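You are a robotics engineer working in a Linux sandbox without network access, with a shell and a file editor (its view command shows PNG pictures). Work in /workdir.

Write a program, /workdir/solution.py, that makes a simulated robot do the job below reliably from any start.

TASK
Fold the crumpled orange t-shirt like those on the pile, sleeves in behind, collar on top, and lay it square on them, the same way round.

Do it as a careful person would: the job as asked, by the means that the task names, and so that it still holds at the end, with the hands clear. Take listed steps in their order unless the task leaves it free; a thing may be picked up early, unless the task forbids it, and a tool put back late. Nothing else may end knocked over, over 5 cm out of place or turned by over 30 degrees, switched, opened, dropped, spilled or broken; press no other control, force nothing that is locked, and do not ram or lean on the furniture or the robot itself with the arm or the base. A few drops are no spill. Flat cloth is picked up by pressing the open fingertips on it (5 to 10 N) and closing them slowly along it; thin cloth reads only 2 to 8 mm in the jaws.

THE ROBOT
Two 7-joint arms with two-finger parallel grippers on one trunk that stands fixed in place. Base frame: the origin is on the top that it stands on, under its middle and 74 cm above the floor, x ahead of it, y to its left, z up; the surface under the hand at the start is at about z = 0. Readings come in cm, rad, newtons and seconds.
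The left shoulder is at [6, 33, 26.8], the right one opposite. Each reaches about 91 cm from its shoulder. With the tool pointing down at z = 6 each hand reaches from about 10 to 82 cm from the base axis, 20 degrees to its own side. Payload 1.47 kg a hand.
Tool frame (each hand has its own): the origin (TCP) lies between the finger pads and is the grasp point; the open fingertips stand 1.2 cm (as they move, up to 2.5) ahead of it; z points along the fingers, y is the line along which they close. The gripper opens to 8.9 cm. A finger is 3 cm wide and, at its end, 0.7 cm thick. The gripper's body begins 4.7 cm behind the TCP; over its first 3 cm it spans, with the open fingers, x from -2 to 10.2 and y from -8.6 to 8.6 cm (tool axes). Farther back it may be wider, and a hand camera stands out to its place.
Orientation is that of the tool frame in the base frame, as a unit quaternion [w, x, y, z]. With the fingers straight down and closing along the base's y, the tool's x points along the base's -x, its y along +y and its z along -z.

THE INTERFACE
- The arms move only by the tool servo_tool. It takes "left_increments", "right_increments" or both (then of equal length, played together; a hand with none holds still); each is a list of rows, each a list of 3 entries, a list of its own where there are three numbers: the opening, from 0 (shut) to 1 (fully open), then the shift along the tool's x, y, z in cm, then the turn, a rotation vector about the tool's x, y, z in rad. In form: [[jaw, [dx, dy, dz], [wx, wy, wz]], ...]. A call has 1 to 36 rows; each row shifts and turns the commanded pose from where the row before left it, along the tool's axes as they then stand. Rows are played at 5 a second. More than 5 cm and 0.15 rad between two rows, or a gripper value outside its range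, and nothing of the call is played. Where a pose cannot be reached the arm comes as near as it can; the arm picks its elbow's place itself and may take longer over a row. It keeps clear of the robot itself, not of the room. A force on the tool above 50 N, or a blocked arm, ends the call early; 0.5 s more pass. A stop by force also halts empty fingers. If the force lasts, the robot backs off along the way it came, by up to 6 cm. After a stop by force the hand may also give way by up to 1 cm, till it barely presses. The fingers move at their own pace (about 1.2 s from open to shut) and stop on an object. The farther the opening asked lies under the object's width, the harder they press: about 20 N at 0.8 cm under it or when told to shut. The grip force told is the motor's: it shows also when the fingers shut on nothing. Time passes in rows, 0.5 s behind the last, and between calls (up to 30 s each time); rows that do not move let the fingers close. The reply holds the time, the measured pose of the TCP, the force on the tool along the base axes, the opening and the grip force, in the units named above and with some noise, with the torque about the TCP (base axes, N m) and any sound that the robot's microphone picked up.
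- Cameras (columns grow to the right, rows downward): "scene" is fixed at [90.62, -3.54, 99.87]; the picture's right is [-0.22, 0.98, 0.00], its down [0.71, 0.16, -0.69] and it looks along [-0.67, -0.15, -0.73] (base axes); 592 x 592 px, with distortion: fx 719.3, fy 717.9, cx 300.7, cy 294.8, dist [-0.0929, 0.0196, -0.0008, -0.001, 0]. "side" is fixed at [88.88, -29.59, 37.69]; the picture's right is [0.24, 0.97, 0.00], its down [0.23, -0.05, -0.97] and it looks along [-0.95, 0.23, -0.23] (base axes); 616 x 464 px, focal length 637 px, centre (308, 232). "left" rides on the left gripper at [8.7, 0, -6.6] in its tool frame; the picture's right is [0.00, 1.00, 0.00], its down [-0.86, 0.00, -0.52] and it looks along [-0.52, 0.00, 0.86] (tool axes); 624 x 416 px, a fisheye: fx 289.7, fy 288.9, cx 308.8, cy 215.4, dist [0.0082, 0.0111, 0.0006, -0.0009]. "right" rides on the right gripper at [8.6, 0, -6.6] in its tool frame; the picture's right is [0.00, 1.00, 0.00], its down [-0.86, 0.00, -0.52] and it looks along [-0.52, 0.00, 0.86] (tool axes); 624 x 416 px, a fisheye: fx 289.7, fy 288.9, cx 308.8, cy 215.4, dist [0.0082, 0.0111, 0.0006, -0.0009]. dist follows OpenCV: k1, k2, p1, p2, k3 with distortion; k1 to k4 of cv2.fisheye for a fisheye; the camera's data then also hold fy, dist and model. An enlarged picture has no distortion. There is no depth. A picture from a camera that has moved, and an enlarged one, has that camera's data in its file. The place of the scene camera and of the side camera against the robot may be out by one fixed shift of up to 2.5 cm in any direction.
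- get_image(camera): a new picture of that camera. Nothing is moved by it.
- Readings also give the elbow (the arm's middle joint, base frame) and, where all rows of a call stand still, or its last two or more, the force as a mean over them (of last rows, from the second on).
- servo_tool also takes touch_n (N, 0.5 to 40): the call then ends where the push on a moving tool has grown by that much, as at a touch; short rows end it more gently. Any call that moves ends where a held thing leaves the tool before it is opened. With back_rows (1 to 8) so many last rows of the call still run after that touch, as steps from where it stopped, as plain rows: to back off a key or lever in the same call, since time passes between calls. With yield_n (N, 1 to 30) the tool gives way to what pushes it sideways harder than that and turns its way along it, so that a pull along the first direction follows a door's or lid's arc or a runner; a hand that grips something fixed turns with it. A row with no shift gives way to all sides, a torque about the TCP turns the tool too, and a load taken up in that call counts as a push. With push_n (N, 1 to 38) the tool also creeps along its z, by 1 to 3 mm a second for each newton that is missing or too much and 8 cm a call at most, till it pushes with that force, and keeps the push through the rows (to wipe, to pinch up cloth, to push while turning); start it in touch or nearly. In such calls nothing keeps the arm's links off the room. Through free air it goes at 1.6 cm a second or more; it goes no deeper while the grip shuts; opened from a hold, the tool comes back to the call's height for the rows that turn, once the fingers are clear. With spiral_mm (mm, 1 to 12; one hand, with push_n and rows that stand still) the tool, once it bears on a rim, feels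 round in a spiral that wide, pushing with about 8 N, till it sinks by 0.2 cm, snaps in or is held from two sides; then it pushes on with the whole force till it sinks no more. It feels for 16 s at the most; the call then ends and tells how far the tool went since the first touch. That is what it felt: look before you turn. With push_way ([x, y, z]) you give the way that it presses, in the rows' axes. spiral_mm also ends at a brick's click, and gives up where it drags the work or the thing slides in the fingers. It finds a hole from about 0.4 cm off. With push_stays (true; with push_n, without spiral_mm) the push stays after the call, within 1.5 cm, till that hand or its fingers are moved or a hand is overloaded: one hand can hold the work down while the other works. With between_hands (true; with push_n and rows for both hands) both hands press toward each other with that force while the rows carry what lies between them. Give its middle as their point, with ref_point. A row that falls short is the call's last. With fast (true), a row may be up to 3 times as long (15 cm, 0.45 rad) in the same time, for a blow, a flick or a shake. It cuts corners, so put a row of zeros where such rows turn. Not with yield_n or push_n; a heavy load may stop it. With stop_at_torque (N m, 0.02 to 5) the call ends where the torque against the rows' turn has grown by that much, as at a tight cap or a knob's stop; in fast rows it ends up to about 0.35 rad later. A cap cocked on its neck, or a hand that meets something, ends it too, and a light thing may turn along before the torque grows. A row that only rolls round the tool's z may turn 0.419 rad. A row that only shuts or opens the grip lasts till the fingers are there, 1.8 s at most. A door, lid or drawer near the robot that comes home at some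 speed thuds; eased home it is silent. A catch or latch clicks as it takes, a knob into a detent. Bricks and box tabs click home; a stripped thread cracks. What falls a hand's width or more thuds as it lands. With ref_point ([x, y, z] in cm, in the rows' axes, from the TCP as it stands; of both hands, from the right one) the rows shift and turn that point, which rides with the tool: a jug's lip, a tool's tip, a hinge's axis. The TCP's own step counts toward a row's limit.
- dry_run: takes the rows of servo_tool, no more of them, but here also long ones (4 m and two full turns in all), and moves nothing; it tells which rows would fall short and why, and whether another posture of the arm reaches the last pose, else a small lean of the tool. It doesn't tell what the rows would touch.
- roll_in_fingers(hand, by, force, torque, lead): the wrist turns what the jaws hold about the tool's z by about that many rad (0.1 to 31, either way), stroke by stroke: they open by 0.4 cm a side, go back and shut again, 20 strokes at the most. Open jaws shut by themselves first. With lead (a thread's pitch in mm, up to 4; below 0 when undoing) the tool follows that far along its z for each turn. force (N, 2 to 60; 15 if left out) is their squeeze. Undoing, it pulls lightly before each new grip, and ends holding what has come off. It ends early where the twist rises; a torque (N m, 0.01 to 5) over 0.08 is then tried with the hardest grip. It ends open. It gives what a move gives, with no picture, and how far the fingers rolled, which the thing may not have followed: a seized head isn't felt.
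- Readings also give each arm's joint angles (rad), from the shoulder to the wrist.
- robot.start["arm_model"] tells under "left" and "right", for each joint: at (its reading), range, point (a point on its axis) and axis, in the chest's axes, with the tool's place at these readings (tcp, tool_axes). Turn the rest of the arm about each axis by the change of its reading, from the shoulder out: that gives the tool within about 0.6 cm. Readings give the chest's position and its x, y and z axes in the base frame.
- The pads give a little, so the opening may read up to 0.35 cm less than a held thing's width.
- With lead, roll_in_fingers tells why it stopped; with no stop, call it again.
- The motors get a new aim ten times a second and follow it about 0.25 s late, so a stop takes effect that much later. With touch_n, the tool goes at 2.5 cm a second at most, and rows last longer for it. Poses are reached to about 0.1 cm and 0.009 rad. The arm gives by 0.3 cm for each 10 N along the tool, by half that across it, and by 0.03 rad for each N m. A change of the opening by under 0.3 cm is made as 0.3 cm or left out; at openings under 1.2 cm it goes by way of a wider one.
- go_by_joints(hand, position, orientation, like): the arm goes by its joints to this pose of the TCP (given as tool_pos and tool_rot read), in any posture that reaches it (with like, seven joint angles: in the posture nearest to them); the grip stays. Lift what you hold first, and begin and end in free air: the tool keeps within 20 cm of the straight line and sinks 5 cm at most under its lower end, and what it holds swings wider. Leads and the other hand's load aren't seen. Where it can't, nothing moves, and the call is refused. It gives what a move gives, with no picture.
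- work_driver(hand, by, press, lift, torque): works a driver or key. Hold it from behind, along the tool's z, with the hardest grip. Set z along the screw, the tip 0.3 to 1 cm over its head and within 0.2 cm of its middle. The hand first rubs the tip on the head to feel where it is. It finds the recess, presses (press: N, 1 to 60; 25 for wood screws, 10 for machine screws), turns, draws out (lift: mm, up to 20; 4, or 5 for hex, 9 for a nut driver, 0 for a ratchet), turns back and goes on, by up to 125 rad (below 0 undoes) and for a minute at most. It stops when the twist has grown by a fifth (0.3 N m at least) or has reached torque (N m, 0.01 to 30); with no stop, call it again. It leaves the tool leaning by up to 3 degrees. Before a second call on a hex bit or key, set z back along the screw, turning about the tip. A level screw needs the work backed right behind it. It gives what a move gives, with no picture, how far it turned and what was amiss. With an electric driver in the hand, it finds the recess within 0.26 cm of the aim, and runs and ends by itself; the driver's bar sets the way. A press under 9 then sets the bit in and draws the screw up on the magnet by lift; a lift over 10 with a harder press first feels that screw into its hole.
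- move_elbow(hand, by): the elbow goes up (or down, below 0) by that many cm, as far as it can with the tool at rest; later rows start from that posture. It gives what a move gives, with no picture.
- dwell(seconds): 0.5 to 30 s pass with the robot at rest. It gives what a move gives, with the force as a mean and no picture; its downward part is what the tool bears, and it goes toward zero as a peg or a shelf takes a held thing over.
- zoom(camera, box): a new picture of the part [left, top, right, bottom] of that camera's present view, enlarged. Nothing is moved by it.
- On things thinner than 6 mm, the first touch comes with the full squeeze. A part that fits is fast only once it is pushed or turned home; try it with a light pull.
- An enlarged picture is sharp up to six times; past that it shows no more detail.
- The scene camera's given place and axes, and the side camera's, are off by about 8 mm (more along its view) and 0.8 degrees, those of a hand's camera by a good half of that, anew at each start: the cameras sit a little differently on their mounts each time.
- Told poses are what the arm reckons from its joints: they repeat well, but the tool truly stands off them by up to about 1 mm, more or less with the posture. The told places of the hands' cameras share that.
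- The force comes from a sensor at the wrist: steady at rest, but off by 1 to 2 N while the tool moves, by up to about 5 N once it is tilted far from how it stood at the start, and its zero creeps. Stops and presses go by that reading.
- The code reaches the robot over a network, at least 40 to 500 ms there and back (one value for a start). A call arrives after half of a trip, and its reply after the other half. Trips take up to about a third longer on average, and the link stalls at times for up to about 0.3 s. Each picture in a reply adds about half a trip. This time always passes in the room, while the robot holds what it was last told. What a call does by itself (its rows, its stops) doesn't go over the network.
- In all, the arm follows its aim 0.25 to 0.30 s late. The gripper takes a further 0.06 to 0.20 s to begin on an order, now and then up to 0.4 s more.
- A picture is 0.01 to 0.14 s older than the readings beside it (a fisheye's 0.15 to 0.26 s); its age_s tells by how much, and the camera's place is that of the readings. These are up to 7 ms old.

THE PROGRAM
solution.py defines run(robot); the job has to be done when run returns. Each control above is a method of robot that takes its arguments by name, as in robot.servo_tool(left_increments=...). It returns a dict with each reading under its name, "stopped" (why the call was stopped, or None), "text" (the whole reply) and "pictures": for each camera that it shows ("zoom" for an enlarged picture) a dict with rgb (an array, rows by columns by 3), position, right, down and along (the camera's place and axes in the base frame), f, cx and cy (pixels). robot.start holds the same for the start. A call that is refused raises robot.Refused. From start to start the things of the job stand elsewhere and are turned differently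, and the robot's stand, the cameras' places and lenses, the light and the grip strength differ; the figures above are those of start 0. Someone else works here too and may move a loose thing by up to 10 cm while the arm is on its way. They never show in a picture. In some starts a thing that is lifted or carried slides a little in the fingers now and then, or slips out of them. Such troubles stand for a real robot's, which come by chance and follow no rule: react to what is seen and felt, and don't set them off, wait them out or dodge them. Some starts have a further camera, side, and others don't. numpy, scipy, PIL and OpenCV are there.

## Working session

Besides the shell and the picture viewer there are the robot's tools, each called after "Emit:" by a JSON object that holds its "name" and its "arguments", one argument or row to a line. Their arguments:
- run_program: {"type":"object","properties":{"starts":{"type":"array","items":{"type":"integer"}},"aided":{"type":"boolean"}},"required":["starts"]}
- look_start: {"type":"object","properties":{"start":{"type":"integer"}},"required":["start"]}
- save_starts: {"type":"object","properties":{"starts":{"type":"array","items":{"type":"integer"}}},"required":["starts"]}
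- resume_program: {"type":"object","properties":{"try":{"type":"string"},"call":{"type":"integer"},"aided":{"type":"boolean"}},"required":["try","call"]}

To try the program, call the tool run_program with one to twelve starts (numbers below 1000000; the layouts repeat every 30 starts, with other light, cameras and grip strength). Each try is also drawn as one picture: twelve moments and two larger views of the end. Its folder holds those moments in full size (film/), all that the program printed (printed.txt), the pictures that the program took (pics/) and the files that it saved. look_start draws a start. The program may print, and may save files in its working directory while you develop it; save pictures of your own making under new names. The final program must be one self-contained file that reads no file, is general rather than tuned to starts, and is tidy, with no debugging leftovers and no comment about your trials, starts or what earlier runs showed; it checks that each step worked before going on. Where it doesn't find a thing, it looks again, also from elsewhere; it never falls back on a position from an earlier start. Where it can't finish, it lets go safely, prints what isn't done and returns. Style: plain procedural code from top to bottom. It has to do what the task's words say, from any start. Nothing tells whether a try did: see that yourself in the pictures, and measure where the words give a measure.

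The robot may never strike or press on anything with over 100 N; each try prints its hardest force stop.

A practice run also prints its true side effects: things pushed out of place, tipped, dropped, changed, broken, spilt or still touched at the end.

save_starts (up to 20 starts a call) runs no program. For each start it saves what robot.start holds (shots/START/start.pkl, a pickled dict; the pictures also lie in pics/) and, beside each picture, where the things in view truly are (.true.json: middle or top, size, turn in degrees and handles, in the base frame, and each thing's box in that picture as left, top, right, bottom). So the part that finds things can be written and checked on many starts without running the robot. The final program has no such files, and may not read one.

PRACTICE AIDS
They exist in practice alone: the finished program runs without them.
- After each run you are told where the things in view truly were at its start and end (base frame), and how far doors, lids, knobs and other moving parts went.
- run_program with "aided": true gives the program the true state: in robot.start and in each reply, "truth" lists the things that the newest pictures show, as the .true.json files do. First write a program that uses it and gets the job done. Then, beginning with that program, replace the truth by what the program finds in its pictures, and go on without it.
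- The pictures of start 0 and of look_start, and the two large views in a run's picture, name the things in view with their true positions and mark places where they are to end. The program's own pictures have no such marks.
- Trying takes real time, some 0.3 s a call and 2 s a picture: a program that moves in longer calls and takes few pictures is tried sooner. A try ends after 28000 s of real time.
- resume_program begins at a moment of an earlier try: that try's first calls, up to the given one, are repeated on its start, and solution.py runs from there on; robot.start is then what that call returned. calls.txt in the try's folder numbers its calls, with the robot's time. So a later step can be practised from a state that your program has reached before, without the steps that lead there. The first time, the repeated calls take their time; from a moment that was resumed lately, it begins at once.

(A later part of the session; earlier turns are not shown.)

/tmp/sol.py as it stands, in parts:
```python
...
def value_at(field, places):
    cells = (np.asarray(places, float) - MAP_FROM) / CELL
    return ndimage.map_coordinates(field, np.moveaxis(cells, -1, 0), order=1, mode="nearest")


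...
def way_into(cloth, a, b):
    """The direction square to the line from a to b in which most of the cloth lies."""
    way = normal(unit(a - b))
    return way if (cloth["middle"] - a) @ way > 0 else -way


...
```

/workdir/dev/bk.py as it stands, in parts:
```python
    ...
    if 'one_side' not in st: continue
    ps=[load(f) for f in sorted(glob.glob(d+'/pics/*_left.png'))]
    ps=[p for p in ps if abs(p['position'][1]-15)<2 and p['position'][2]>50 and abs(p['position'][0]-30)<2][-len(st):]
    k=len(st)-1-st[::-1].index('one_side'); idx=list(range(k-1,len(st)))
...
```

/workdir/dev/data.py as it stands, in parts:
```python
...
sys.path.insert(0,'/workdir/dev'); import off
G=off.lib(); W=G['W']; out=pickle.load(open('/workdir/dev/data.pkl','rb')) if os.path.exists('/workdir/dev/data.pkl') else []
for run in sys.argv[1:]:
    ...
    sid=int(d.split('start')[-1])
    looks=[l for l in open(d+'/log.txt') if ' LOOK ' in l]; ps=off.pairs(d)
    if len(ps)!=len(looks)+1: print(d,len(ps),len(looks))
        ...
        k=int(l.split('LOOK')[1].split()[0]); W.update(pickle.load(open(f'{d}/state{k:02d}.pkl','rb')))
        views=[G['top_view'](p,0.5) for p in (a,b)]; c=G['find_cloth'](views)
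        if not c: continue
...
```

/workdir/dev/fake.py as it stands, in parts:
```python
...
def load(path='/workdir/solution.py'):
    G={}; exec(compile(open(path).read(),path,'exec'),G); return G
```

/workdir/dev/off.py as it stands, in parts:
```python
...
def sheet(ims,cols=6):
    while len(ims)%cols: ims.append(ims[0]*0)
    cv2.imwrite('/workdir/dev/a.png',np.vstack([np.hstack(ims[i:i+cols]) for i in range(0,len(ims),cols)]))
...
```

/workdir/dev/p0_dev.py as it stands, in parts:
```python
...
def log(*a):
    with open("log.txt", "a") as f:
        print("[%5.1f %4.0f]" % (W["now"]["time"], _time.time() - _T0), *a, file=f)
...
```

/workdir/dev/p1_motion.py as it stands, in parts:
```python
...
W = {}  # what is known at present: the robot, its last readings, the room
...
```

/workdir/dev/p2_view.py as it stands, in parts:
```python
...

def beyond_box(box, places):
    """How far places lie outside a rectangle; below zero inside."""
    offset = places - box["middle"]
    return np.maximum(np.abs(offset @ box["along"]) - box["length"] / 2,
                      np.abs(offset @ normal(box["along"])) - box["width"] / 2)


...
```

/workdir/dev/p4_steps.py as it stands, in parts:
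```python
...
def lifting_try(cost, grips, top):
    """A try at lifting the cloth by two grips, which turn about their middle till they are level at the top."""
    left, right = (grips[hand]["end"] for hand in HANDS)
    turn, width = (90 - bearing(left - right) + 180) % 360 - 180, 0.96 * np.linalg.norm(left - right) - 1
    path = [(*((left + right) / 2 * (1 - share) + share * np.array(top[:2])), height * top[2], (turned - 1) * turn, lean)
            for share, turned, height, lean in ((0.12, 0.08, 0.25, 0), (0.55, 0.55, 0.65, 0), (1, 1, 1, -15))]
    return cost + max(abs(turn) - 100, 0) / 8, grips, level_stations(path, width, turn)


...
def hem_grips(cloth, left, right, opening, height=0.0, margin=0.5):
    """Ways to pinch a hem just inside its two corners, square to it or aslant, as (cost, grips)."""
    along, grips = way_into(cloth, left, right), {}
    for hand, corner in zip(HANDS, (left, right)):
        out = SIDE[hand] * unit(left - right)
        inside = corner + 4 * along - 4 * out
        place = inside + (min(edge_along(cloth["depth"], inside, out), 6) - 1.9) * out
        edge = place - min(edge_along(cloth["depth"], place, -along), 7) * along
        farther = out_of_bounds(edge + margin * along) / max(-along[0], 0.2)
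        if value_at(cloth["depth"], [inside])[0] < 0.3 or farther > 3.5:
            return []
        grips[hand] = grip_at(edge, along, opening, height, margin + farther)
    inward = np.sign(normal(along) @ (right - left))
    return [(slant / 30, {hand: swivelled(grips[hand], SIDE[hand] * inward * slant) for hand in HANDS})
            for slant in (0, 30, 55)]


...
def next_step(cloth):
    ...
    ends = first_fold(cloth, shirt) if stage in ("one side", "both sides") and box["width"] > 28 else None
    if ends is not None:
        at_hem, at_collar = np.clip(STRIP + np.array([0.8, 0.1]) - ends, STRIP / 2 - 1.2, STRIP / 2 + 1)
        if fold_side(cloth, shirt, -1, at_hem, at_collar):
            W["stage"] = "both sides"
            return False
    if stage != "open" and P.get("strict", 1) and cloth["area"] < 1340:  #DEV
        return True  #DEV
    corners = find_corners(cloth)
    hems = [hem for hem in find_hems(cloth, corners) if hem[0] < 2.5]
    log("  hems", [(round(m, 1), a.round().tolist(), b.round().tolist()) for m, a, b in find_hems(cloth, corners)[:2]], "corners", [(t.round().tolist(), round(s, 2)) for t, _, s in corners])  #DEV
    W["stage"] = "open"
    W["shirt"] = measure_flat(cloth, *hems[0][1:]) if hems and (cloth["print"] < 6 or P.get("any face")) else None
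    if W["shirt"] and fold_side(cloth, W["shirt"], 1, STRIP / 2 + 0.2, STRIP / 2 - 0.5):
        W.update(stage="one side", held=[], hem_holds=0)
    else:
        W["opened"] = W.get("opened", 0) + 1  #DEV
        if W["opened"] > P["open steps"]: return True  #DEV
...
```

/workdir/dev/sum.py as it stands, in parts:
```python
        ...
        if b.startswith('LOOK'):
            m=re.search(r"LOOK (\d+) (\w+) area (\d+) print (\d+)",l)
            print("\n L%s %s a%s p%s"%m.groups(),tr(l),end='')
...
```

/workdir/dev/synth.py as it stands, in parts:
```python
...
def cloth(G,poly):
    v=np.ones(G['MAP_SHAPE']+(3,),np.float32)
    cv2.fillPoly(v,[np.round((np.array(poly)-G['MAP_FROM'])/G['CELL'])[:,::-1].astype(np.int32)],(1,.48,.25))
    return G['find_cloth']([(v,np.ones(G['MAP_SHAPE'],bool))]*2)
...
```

View /workdir/dev/a.png

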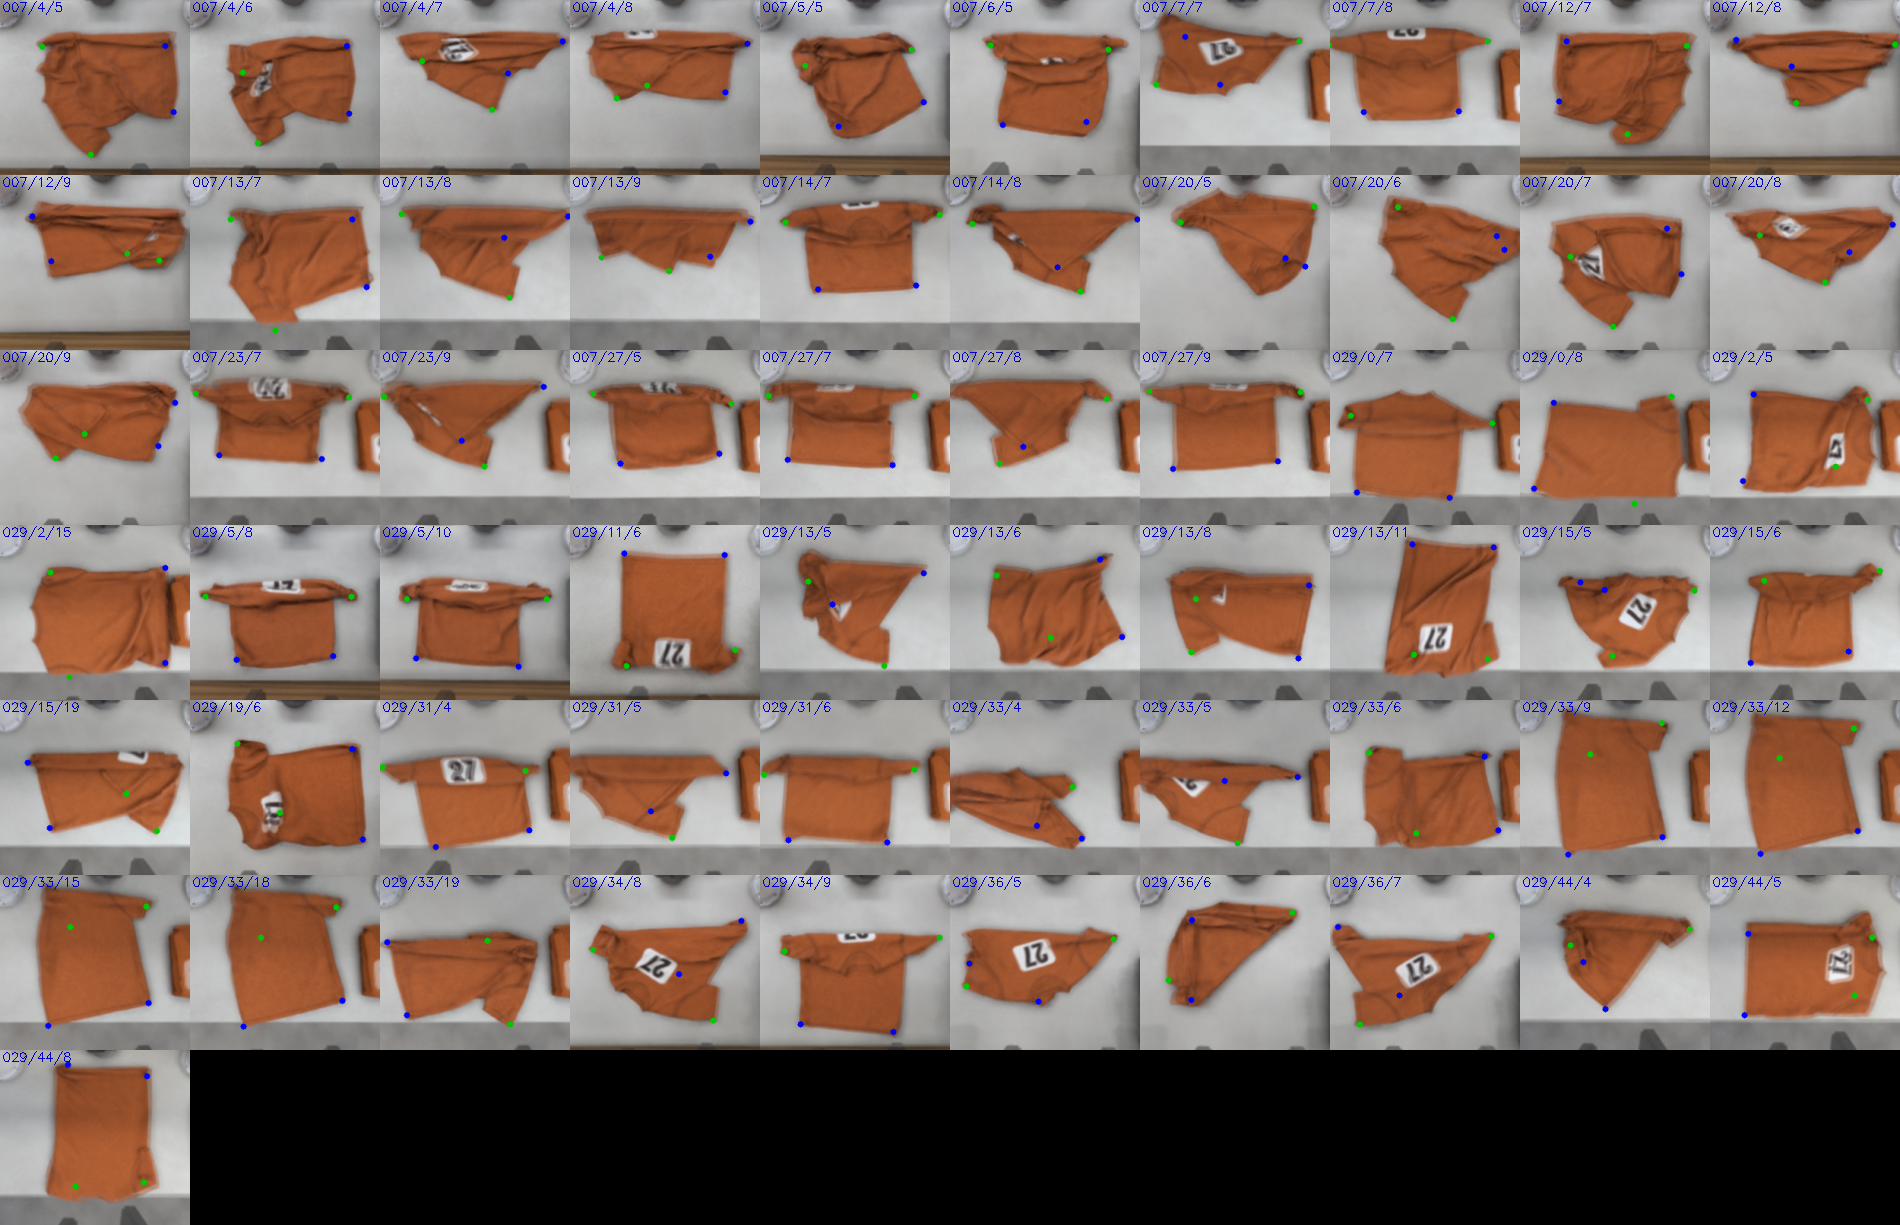

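```bash
cd /workdir; cat > /tmp/n.py <<'E'
import pickle,sys,cv2,numpy as np
sys.path.insert(0,'/workdir/dev'); import off
from scipy import ndimage
G=off.lib(); W=G['W']; G['log']=lambda *a:None
d=[o for o in pickle.load(open('/workdir/dev/data.pkl','rb')) if o['cloth']['area']>=1340 and o['name'][:3]=='029']
NECK=np.array([(u*s,v) for u,v in ((0,-1.3),(3,-1.0),(5.8,0),(7.5,-0.9),(9.5,-1.9),(11.5,-2.9),(13.5,-3.9)) for s in (1,-1)])
ims=[]
for o in d:
    c=o['cloth']; c['depth']=c['depth'].astype(np.float32); W['end']=o['end']
    hs=G['find_hems'](c,G['find_corners'](c))
    im=cv2.resize(o['im'],None,fx=1.5,fy=1.5,interpolation=cv2.INTER_CUBIC); px=lambda p:(int(((p[1]+80)*4-165)*1.5),int(((p[0]+25)*4-100)*1.5))
    if not hs: continue
    m,a,b=hs[0]; al=G['way_into'](c,a,b); hem=(a+b)/2
    best=[]
    for t in range(-12,13,3):
        w=G['heading'](G['bearing'](al)+t); n=G['normal'](w)
        pl=hem+np.mgrid[38:49:.5,-9:9.1:.5].reshape(2,-1).T@np.array([al,G['normal'](al)])
        mis=np.minimum(np.abs(G['value_at'](c['depth'],pl[:,None]+NECK@np.array([n,w]))),1.2).mean(1)+0.01*np.abs(t-np.degrees(np.arctan2((pl-hem)@G['normal'](al),(pl-hem)@al)))
        k=mis.argmin(); best.append((mis[k],t,pl[k],n,w))
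    e,t,p,n,w=min(best,key=lambda x:x[0])
    for q in p+NECK@np.array([n,w]): cv2.circle(im,px(q),1,(255,0,0),-1)
    cv2.circle(im,px(o['neck']),3,(0,200,0),-1); cv2.line(im,px(hem),px(p),(255,0,0),1)
    im=im[30:360,45:375].copy(); im=cv2.resize(im,None,fx=.85,fy=.85,interpolation=cv2.INTER_AREA); cv2.putText(im,'%s h%.1f e%.2f L%.1f'%(o['name'][4:],m,e,np.linalg.norm(p-hem)),(2,11),0,.45,(200,0,0),1); ims.append(im)
off.sheet(ims,7)
E
python3 /tmp/n.py
```

```text
(no output)
```

View /workdir/dev/a.png

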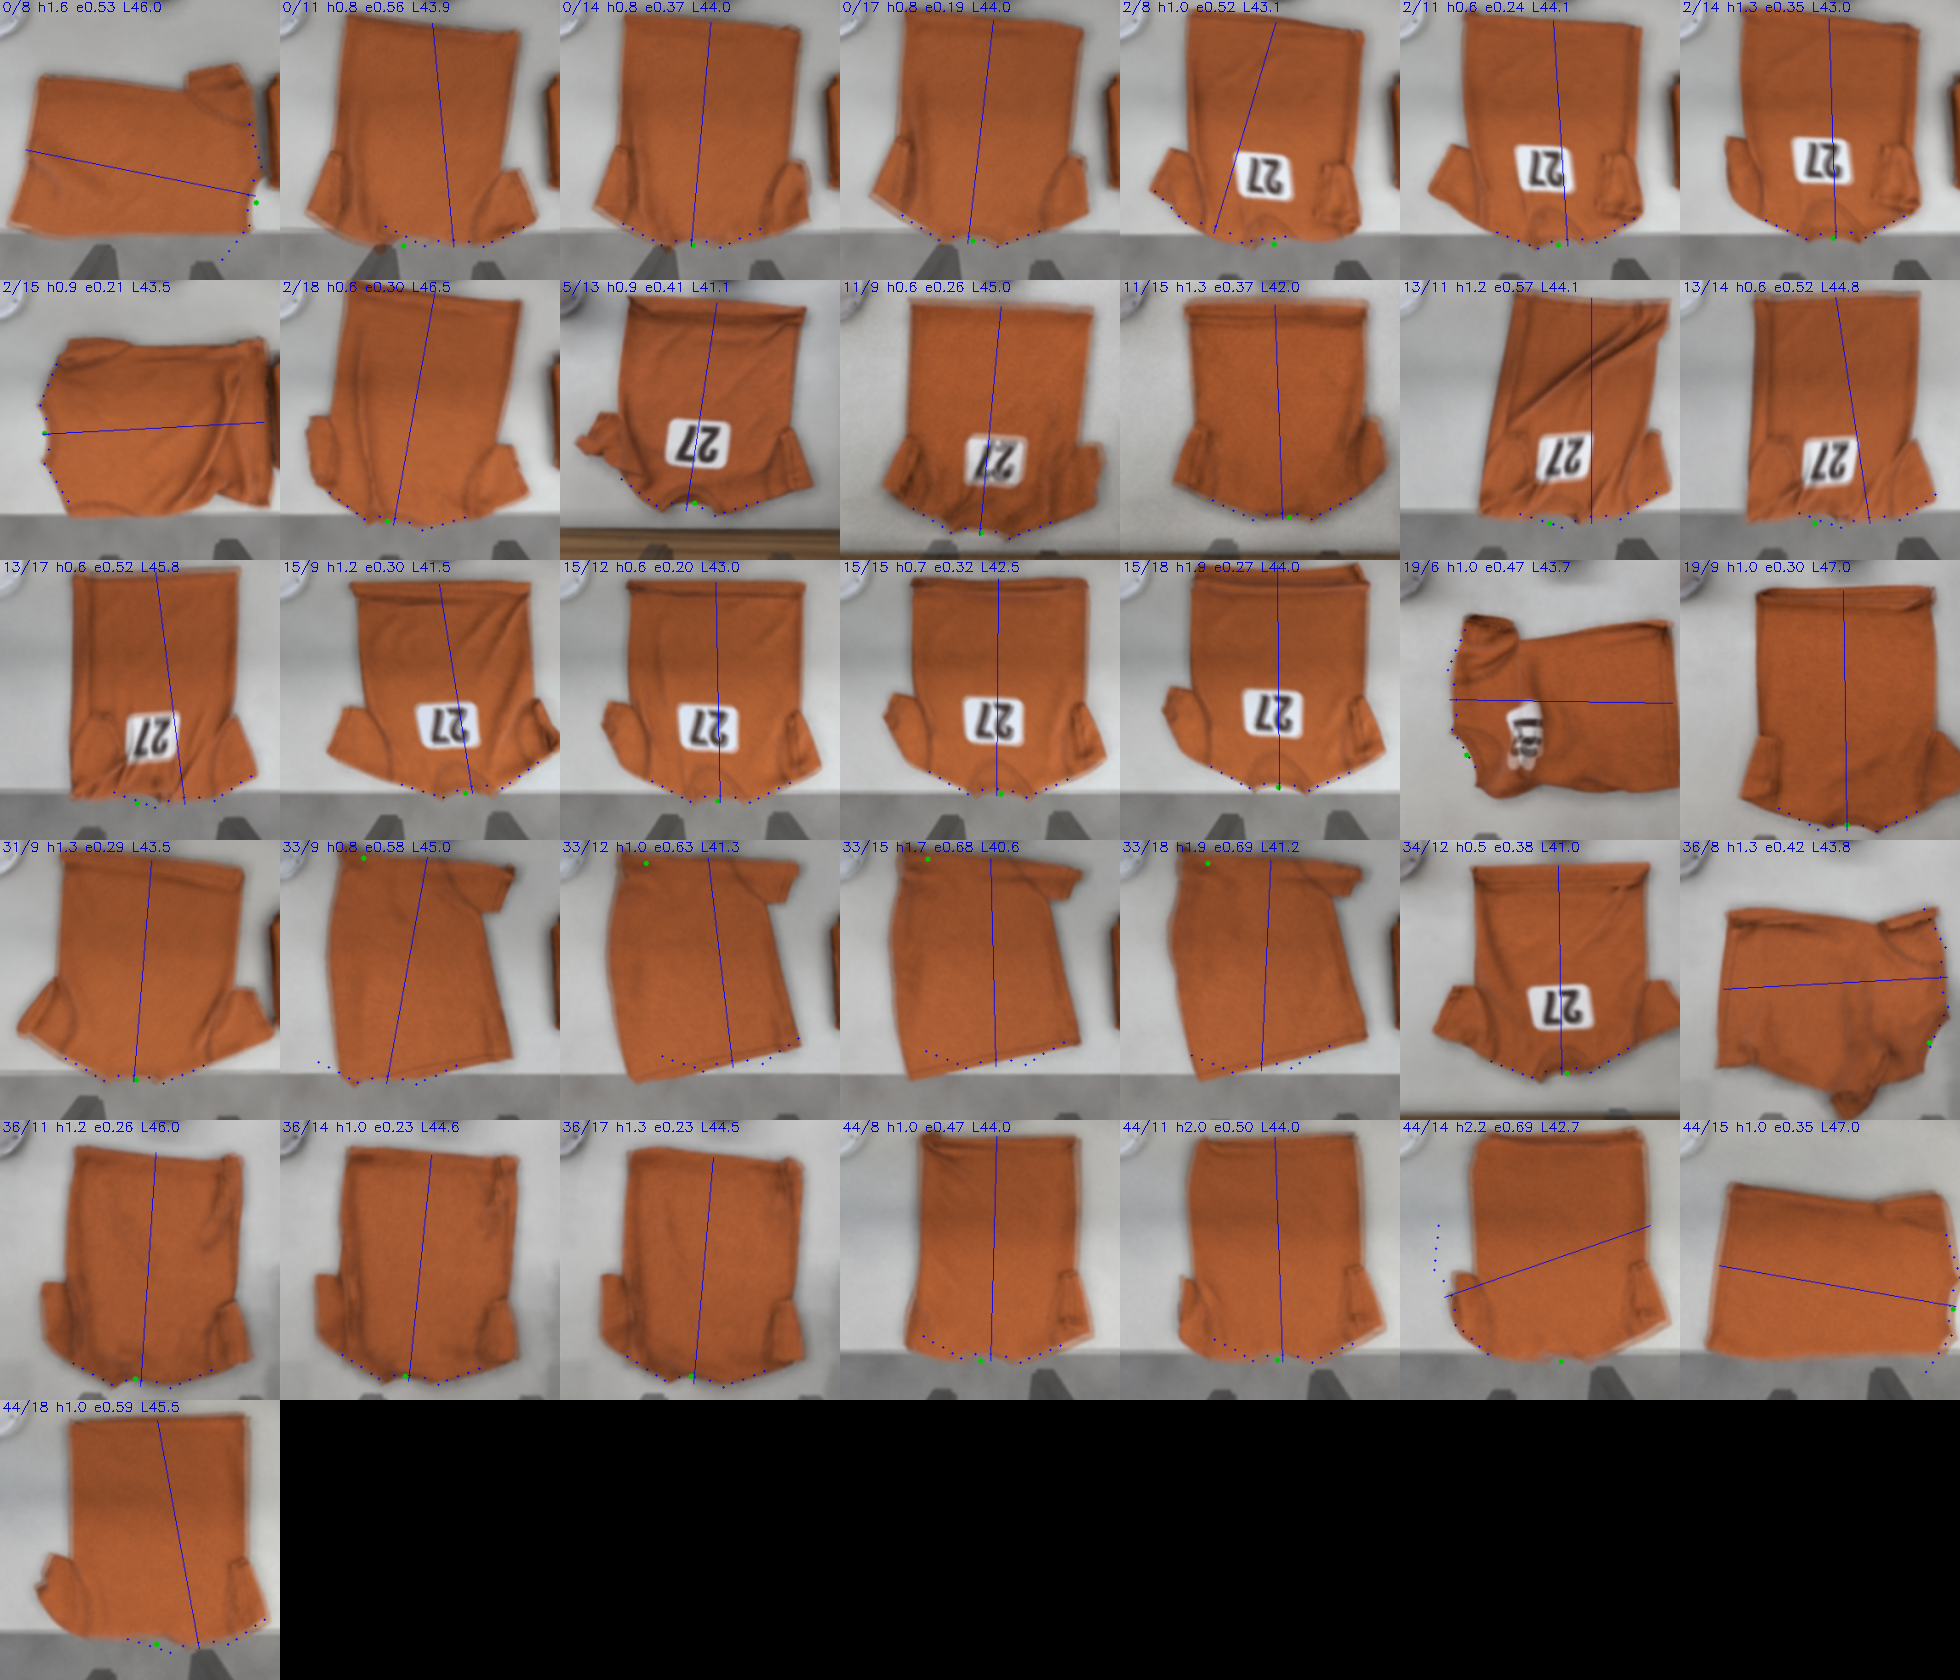

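```bash
cd /workdir; cat > /tmp/h2.py <<'E'
import sys,pickle,numpy as np
sys.path.insert(0,'/workdir/dev'); import off
G=off.lib(); W=G['W']; G['log']=lambda *a:None
globals().update({k:G[k] for k in ('value_at','way_into','unit','normal','edge_along','extent')})
def hems(cloth,corners):
    out=[]
    for k,(a,_,sa) in enumerate(corners):
        for b,_,sb in corners[:k]:
            width,along=np.linalg.norm(a-b),way_into(cloth,a,b)
            if cloth['area']<780 or not 24<width<38 or max(sa,sb)>0.40: continue
            edge=value_at(cloth['depth'],np.linspace(a,b,20)); rows=np.arange(3,16)
            sides=[value_at(cloth['depth'],tip+rows[:,None]*along) for tip in (a,b)]
            fits=[np.polyfit(rows,s,1) for s in sides]
            crook=sum(np.abs(s-np.polyval(f,rows)).mean() for s,f in zip(sides,fits))
            spread=abs(fits[0][0]+fits[1][0]); shear=abs(fits[0][0]-fits[1][0])/2
            e=np.abs(edge).mean(); rough=np.abs(edge-np.polyval(np.polyfit(np.arange(20),edge,2),np.arange(20)))[2:-2].max()
            f=(e,rough,crook,spread,shear,abs(width-33),sa+sb)
            out.append((0.7*e+0.8*rough+2*crook+3*spread+2*shear+abs(width-33)/8,a,b,f))
    return sorted(out,key=lambda h:h[0])
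rows=[]
for o in pickle.load(open('/workdir/dev/data.pkl','rb')):
    if o.get('stage','open')!='open': continue
    c=o['cloth']; c['depth']=c['depth'].astype(np.float32); W['end']=o['end']; ks=G['find_corners'](c)
    lab=lambda p:'+'.join(n for n,t in zip(['H0','H1','S1','S0'],o['true']) if np.linalg.norm(t[:2]-p)<5.5) or '-'
    hs=hems(c,ks)
    for i,(m,a,b,f) in enumerate(hs[:2]):
        good='H' in lab(a) and 'H' in lab(b)
        if (not good or m>1.5) and m<4.3: rows.append((m,o['name'],'OK ' if good else 'BAD',i,lab(a),lab(b),np.linalg.norm(a-b),c['area'],np.round(f,2).tolist()))
    if not any('H' in lab(a) and 'H' in lab(b) for _,a,b,_ in hs) and np.linalg.norm(o['true'][0]-o['true'][1])>27 and c['area']>780: print('none',o['name'],end='; ')
print()
for r in sorted(rows): print('%.2f %-9s %s %d %-5s %-5s L%.1f a%d %s'%r)
E
python3 /tmp/h2.py
```

```text
none 007/5/5; none 007/6/5; none 007/14/8; none 007/23/9; none 007/27/8; none 029/0/7; none 029/13/5; none 029/31/4; none 029/31/5; none 029/33/9; none 029/33/12; none 029/33/18; none 029/36/7; 
1.59 029/36/11 OK  0 H1    H0    L31.4 a1525 [0.49, 0.37, 0.17, 0.11, 0.04, 1.61, 0.57]
1.64 007/23/7  OK  0 H1    H0    L32.5 a855 [0.83, 0.25, 0.27, 0.07, 0.02, 0.51, 0.62]
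1.77 029/2/5   OK  0 H0    H1    L31.6 a1205 [0.73, 0.52, 0.27, 0.04, 0.01, 1.45, 0.53]
1.81 029/44/11 OK  0 H1    H0    L29.0 a1480 [0.14, 0.17, 0.28, 0.15, 0.03, 4.0, 0.67]
1.98 029/33/15 OK  0 H1    H0    L33.9 a1348 [0.96, 0.67, 0.14, 0.1, 0.04, 0.95, 0.68]
2.00 029/13/11 OK  0 H1    H0    L29.2 a1348 [0.29, 0.25, 0.31, 0.07, 0.15, 3.77, 0.6]
2.02 029/44/14 OK  0 H0    H1    L28.3 a1538 [0.27, 0.16, 0.33, 0.14, 0.02, 4.67, 0.71]
2.07 007/27/5  OK  0 H1    H0    L33.2 a884 [1.73, 0.45, 0.17, 0.02, 0.05, 0.22, 0.65]
2.14 029/0/8   OK  0 H1    H0    L28.4 a1352 [0.26, 0.42, 0.37, 0.04, 0.09, 4.58, 0.6]
2.15 029/15/6  OK  0 H1    H0    L32.9 a994 [1.3, 0.24, 0.17, 0.18, 0.09, 0.11, 0.64]
2.23 029/5/8   OK  0 H1    H0    L29.6 a925 [0.99, 0.25, 0.22, 0.16, 0.0, 3.4, 0.68]
2.42 029/33/9  BAD 0 S0    -     L33.8 a1368 [0.32, 0.35, 0.36, 0.25, 0.18, 0.76, 0.48]
2.49 029/33/12 BAD 0 S0    -     L34.5 a1374 [0.23, 0.27, 0.51, 0.17, 0.2, 1.48, 0.52]
2.54 029/2/15  OK  0 H1    H0    L32.1 a1375 [0.33, 0.51, 0.84, 0.01, 0.04, 0.86, 0.59]
2.55 007/7/8   OK  0 H1    H0    L27.6 a1001 [0.69, 0.16, 0.32, 0.15, 0.1, 5.35, 0.76]
2.56 029/36/8  OK  0 H1    H0    L30.0 a1410 [0.55, 0.18, 0.43, 0.19, 0.12, 2.96, 0.58]
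2.80 029/33/19 OK  0 H0    H1    L25.4 a1082 [0.29, 0.57, 0.17, 0.18, 0.15, 7.65, 0.54]
2.83 029/33/15 BAD 1 S0    -     L35.1 a1348 [0.5, 0.26, 0.81, 0.09, 0.06, 2.14, 0.51]
2.84 029/11/6  BAD 1 H1    S1    L36.7 a1172 [0.66, 0.71, 0.29, 0.19, 0.09, 3.72, 0.6]
2.89 029/13/8  OK  0 H1    H0    L26.1 a1056 [0.61, 0.42, 0.24, 0.23, 0.05, 6.91, 0.59]
2.93 029/44/15 BAD 1 -     S1    L26.7 a1447 [0.88, 0.66, 0.34, 0.09, 0.03, 6.34, 0.75]
2.94 029/33/18 BAD 0 S0    -     L35.4 a1356 [0.66, 0.37, 0.9, 0.02, 0.01, 2.38, 0.5]
2.95 007/13/7  OK  0 H1    H0    L24.9 a1314 [0.61, 0.33, 0.17, 0.26, 0.06, 8.07, 0.62]
3.00 029/15/19 OK  0 H0    H1    L24.6 a986 [0.4, 0.63, 0.04, 0.23, 0.21, 8.37, 0.58]
3.02 029/33/6  OK  0 H1    H0    L26.0 a1190 [0.82, 0.59, 0.35, 0.08, 0.08, 7.0, 0.51]
3.05 029/2/11  BAD 1 -     H0    L36.6 a1499 [0.35, 0.54, 0.45, 0.28, 0.1, 3.62, 0.7]
3.09 029/44/8  BAD 1 S1    H1    L38.0 a1361 [0.59, 0.69, 0.17, 0.32, 0.1, 4.99, 0.65]
3.11 007/4/6   OK  0 H1    H0    L26.5 a1069 [1.14, 0.35, 0.25, 0.16, 0.11, 6.54, 0.61]
3.12 029/2/14  BAD 1 -     H0    L34.7 a1455 [0.3, 0.49, 0.31, 0.48, 0.12, 1.73, 0.73]
3.20 007/20/7  BAD 0 -     H1    L24.8 a1117 [1.34, 0.52, 0.3, 0.06, 0.02, 8.18, 0.66]
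3.26 007/20/9  OK  0 H0    H1    L24.3 a1019 [0.42, 0.52, 0.32, 0.11, 0.24, 8.73, 0.65]
3.27 029/15/15 BAD 1 S0    H0    L34.7 a1444 [0.95, 0.98, 0.18, 0.36, 0.09, 1.67, 0.64]
3.29 029/44/11 BAD 1 H1    S1    L37.8 a1480 [0.62, 0.79, 0.2, 0.36, 0.07, 4.79, 0.69]
3.29 007/4/5   OK  0 H1    H0    L27.1 a1321 [1.2, 0.3, 0.59, 0.09, 0.02, 5.9, 0.62]
3.39 029/44/14 BAD 1 H1    S1    L37.6 a1538 [0.65, 0.86, 0.13, 0.41, 0.09, 4.6, 0.68]
3.43 007/12/7  OK  0 H0    H1    L25.3 a1300 [0.63, 0.68, 0.44, 0.19, 0.02, 7.72, 0.61]
3.45 029/15/6  BAD 1 H1    S1    L26.8 a994 [1.09, 1.36, 0.24, 0.11, 0.01, 6.19, 0.55]
3.49 029/36/5  BAD 0 H0    S0    L33.1 a901 [1.22, 0.83, 0.21, 0.1, 0.61, 0.12, 0.61]
3.50 029/15/12 BAD 1 S0    H0    L35.7 a1462 [1.16, 0.89, 0.11, 0.4, 0.11, 2.72, 0.61]
3.53 029/11/15 BAD 1 H0    S0    L34.4 a1445 [1.46, 0.8, 0.15, 0.39, 0.11, 1.4, 0.6]
3.56 029/0/14  BAD 1 -     H0    L37.5 a1524 [1.07, 0.56, 0.18, 0.4, 0.12, 4.51, 0.6]
3.57 029/0/17  BAD 1 S0    H0    L36.3 a1520 [1.13, 0.65, 0.11, 0.45, 0.13, 3.34, 0.6]
3.63 029/15/18 BAD 1 H0    S0    L36.5 a1482 [0.89, 1.19, 0.16, 0.37, 0.1, 3.47, 0.66]
3.63 029/2/15  BAD 1 S0    H0    L37.3 a1375 [0.65, 0.56, 0.44, 0.35, 0.13, 4.33, 0.65]
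3.76 029/36/7  BAD 0 -     S0    L32.4 a980 [0.84, 0.56, 0.42, 0.13, 0.7, 0.64, 0.59]
3.77 029/11/9  BAD 1 S1    H1    L36.0 a1551 [1.23, 0.84, 0.28, 0.38, 0.09, 3.02, 0.64]
3.79 029/5/13  BAD 1 S0    H0    L34.3 a1416 [1.77, 0.86, 0.1, 0.45, 0.07, 1.27, 0.53]
3.93 029/36/8  BAD 1 -     S1    L31.4 a1410 [1.61, 0.83, 0.41, 0.13, 0.36, 1.59, 0.6]
3.93 029/5/8   BAD 1 H1    S1    L28.1 a925 [0.8, 1.88, 0.21, 0.1, 0.28, 4.91, 0.74]
3.94 029/5/10  BAD 1 -     H0    L27.6 a922 [1.4, 1.83, 0.14, 0.12, 0.09, 5.39, 0.62]
3.95 029/13/6  BAD 0 -     S0    L30.4 a1168 [1.79, 0.8, 0.45, 0.23, 0.07, 2.59, 0.66]
4.00 007/20/6  BAD 0 H1    S1    L31.3 a1082 [1.73, 0.87, 0.45, 0.17, 0.24, 1.67, 0.67]
4.07 029/33/12 BAD 1 H0    S0    L34.8 a1374 [2.25, 1.25, 0.11, 0.31, 0.07, 1.82, 0.55]
4.07 029/15/9  BAD 1 S1    H1    L32.8 a1440 [2.27, 1.2, 0.13, 0.38, 0.05, 0.18, 0.54]
4.10 029/34/9  BAD 1 -     S0    L34.0 a1120 [0.93, 1.31, 0.27, 0.05, 0.8, 0.98, 0.54]
4.18 007/12/9  BAD 0 H1    -     L24.4 a937 [1.34, 1.43, 0.14, 0.18, 0.1, 8.63, 0.64]
4.26 029/13/8  BAD 1 -     S0    L25.4 a1056 [1.09, 0.27, 0.77, 0.21, 0.09, 7.57, 0.63]
4.27 029/0/8   BAD 1 S1    -     L31.5 a1352 [1.79, 0.57, 0.43, 0.42, 0.12, 1.48, 0.69]
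4.28 029/34/12 BAD 1 -     S0    L32.4 a1449 [0.79, 0.77, 0.58, 0.32, 0.46, 0.57, 0.62]
4.28 029/13/6  BAD 1 S0    H0    L36.6 a1168 [1.37, 0.48, 0.85, 0.16, 0.16, 3.56, 0.52]
4.28 029/13/5  BAD 0 S0    H0    L33.9 a874 [2.43, 1.19, 0.23, 0.24, 0.18, 0.91, 0.46]
4.29 029/2/5   BAD 1 -     -     L31.8 a1205 [2.46, 1.05, 0.69, 0.06, 0.0, 1.24, 0.69]
```

```bash
cd /workdir; cat > /tmp/p.py <<'E'
import sys,glob,re,ast,numpy as np,cv2
sys.path.insert(0,'/workdir/dev'); import off; from cam import load
from scipy import ndimage
G=off.lib(); W=G['W']; PL=G['PLACES']; ims=[]
for d in sorted(glob.glob('/workdir/runs/029_*')):
    L=open(d+'/log.txt').read().split('\n'); fs=[f for f in sorted(glob.glob(d+'/pics/*_left.png')) if 15<load(f)['position'][2]<33 and int(f.split('/')[-1][:3])>0]
    ks=[i for i,l in enumerate(L) if '] face' in l]
    for f,k in zip(fs,ks):
        n=int(f.split('/')[-1][:3]); g=f'{d}/pics/{n+1:03d}_right.png'
        prev=[l for l in L[:k] if ' l [' in l and ' r [' in l][-1]; l,r=[np.array(eval(x)) for x in re.findall(r' [lr] (\[[^\]]*\])',prev)]
        nxt=[x for x in L[k:] if 'LOOK' in x or 'turn about' in x][0]; p=re.search(r'print (\d+)',nxt); p=int(p[1]) if p else 'turn'
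        mid=(l[:2]+r[:2])/2; al=-G['normal'](G['unit'](l[:2]-r[:2]))
        box={'middle':mid+19.5*al,'along':al,'width':11,'length':13}
        reg=G['beyond_box'](box,PL)<0; out=[]
        for x in (f,g):
            v,seen=G['top_view'](load(x),0.5); o=G['orange'](v)&seen
            red=np.median(v[o][:,0]); white=seen&reg&(v[...,2]>0.6*v[...,0])&(v[...,0]>0.8*red)
            out.append(int(white.sum()/16)); im=np.ascontiguousarray((np.clip(v*seen[...,None],0,1.3)*190).astype(np.uint8)[...,::-1]); im[reg^ndimage.binary_erosion(reg)]=(255,0,0); im[white]=(0,255,0); ims.append(im[190:340,245:395].copy())
        cv2.putText(ims[-2],'%s %s %s'%(d.split('start')[1],p,out),(2,11),0,.42,(0,0,255),1)
off.sheet(ims,12)
E
python3 /tmp/p.py
```

```text
(no output)
```

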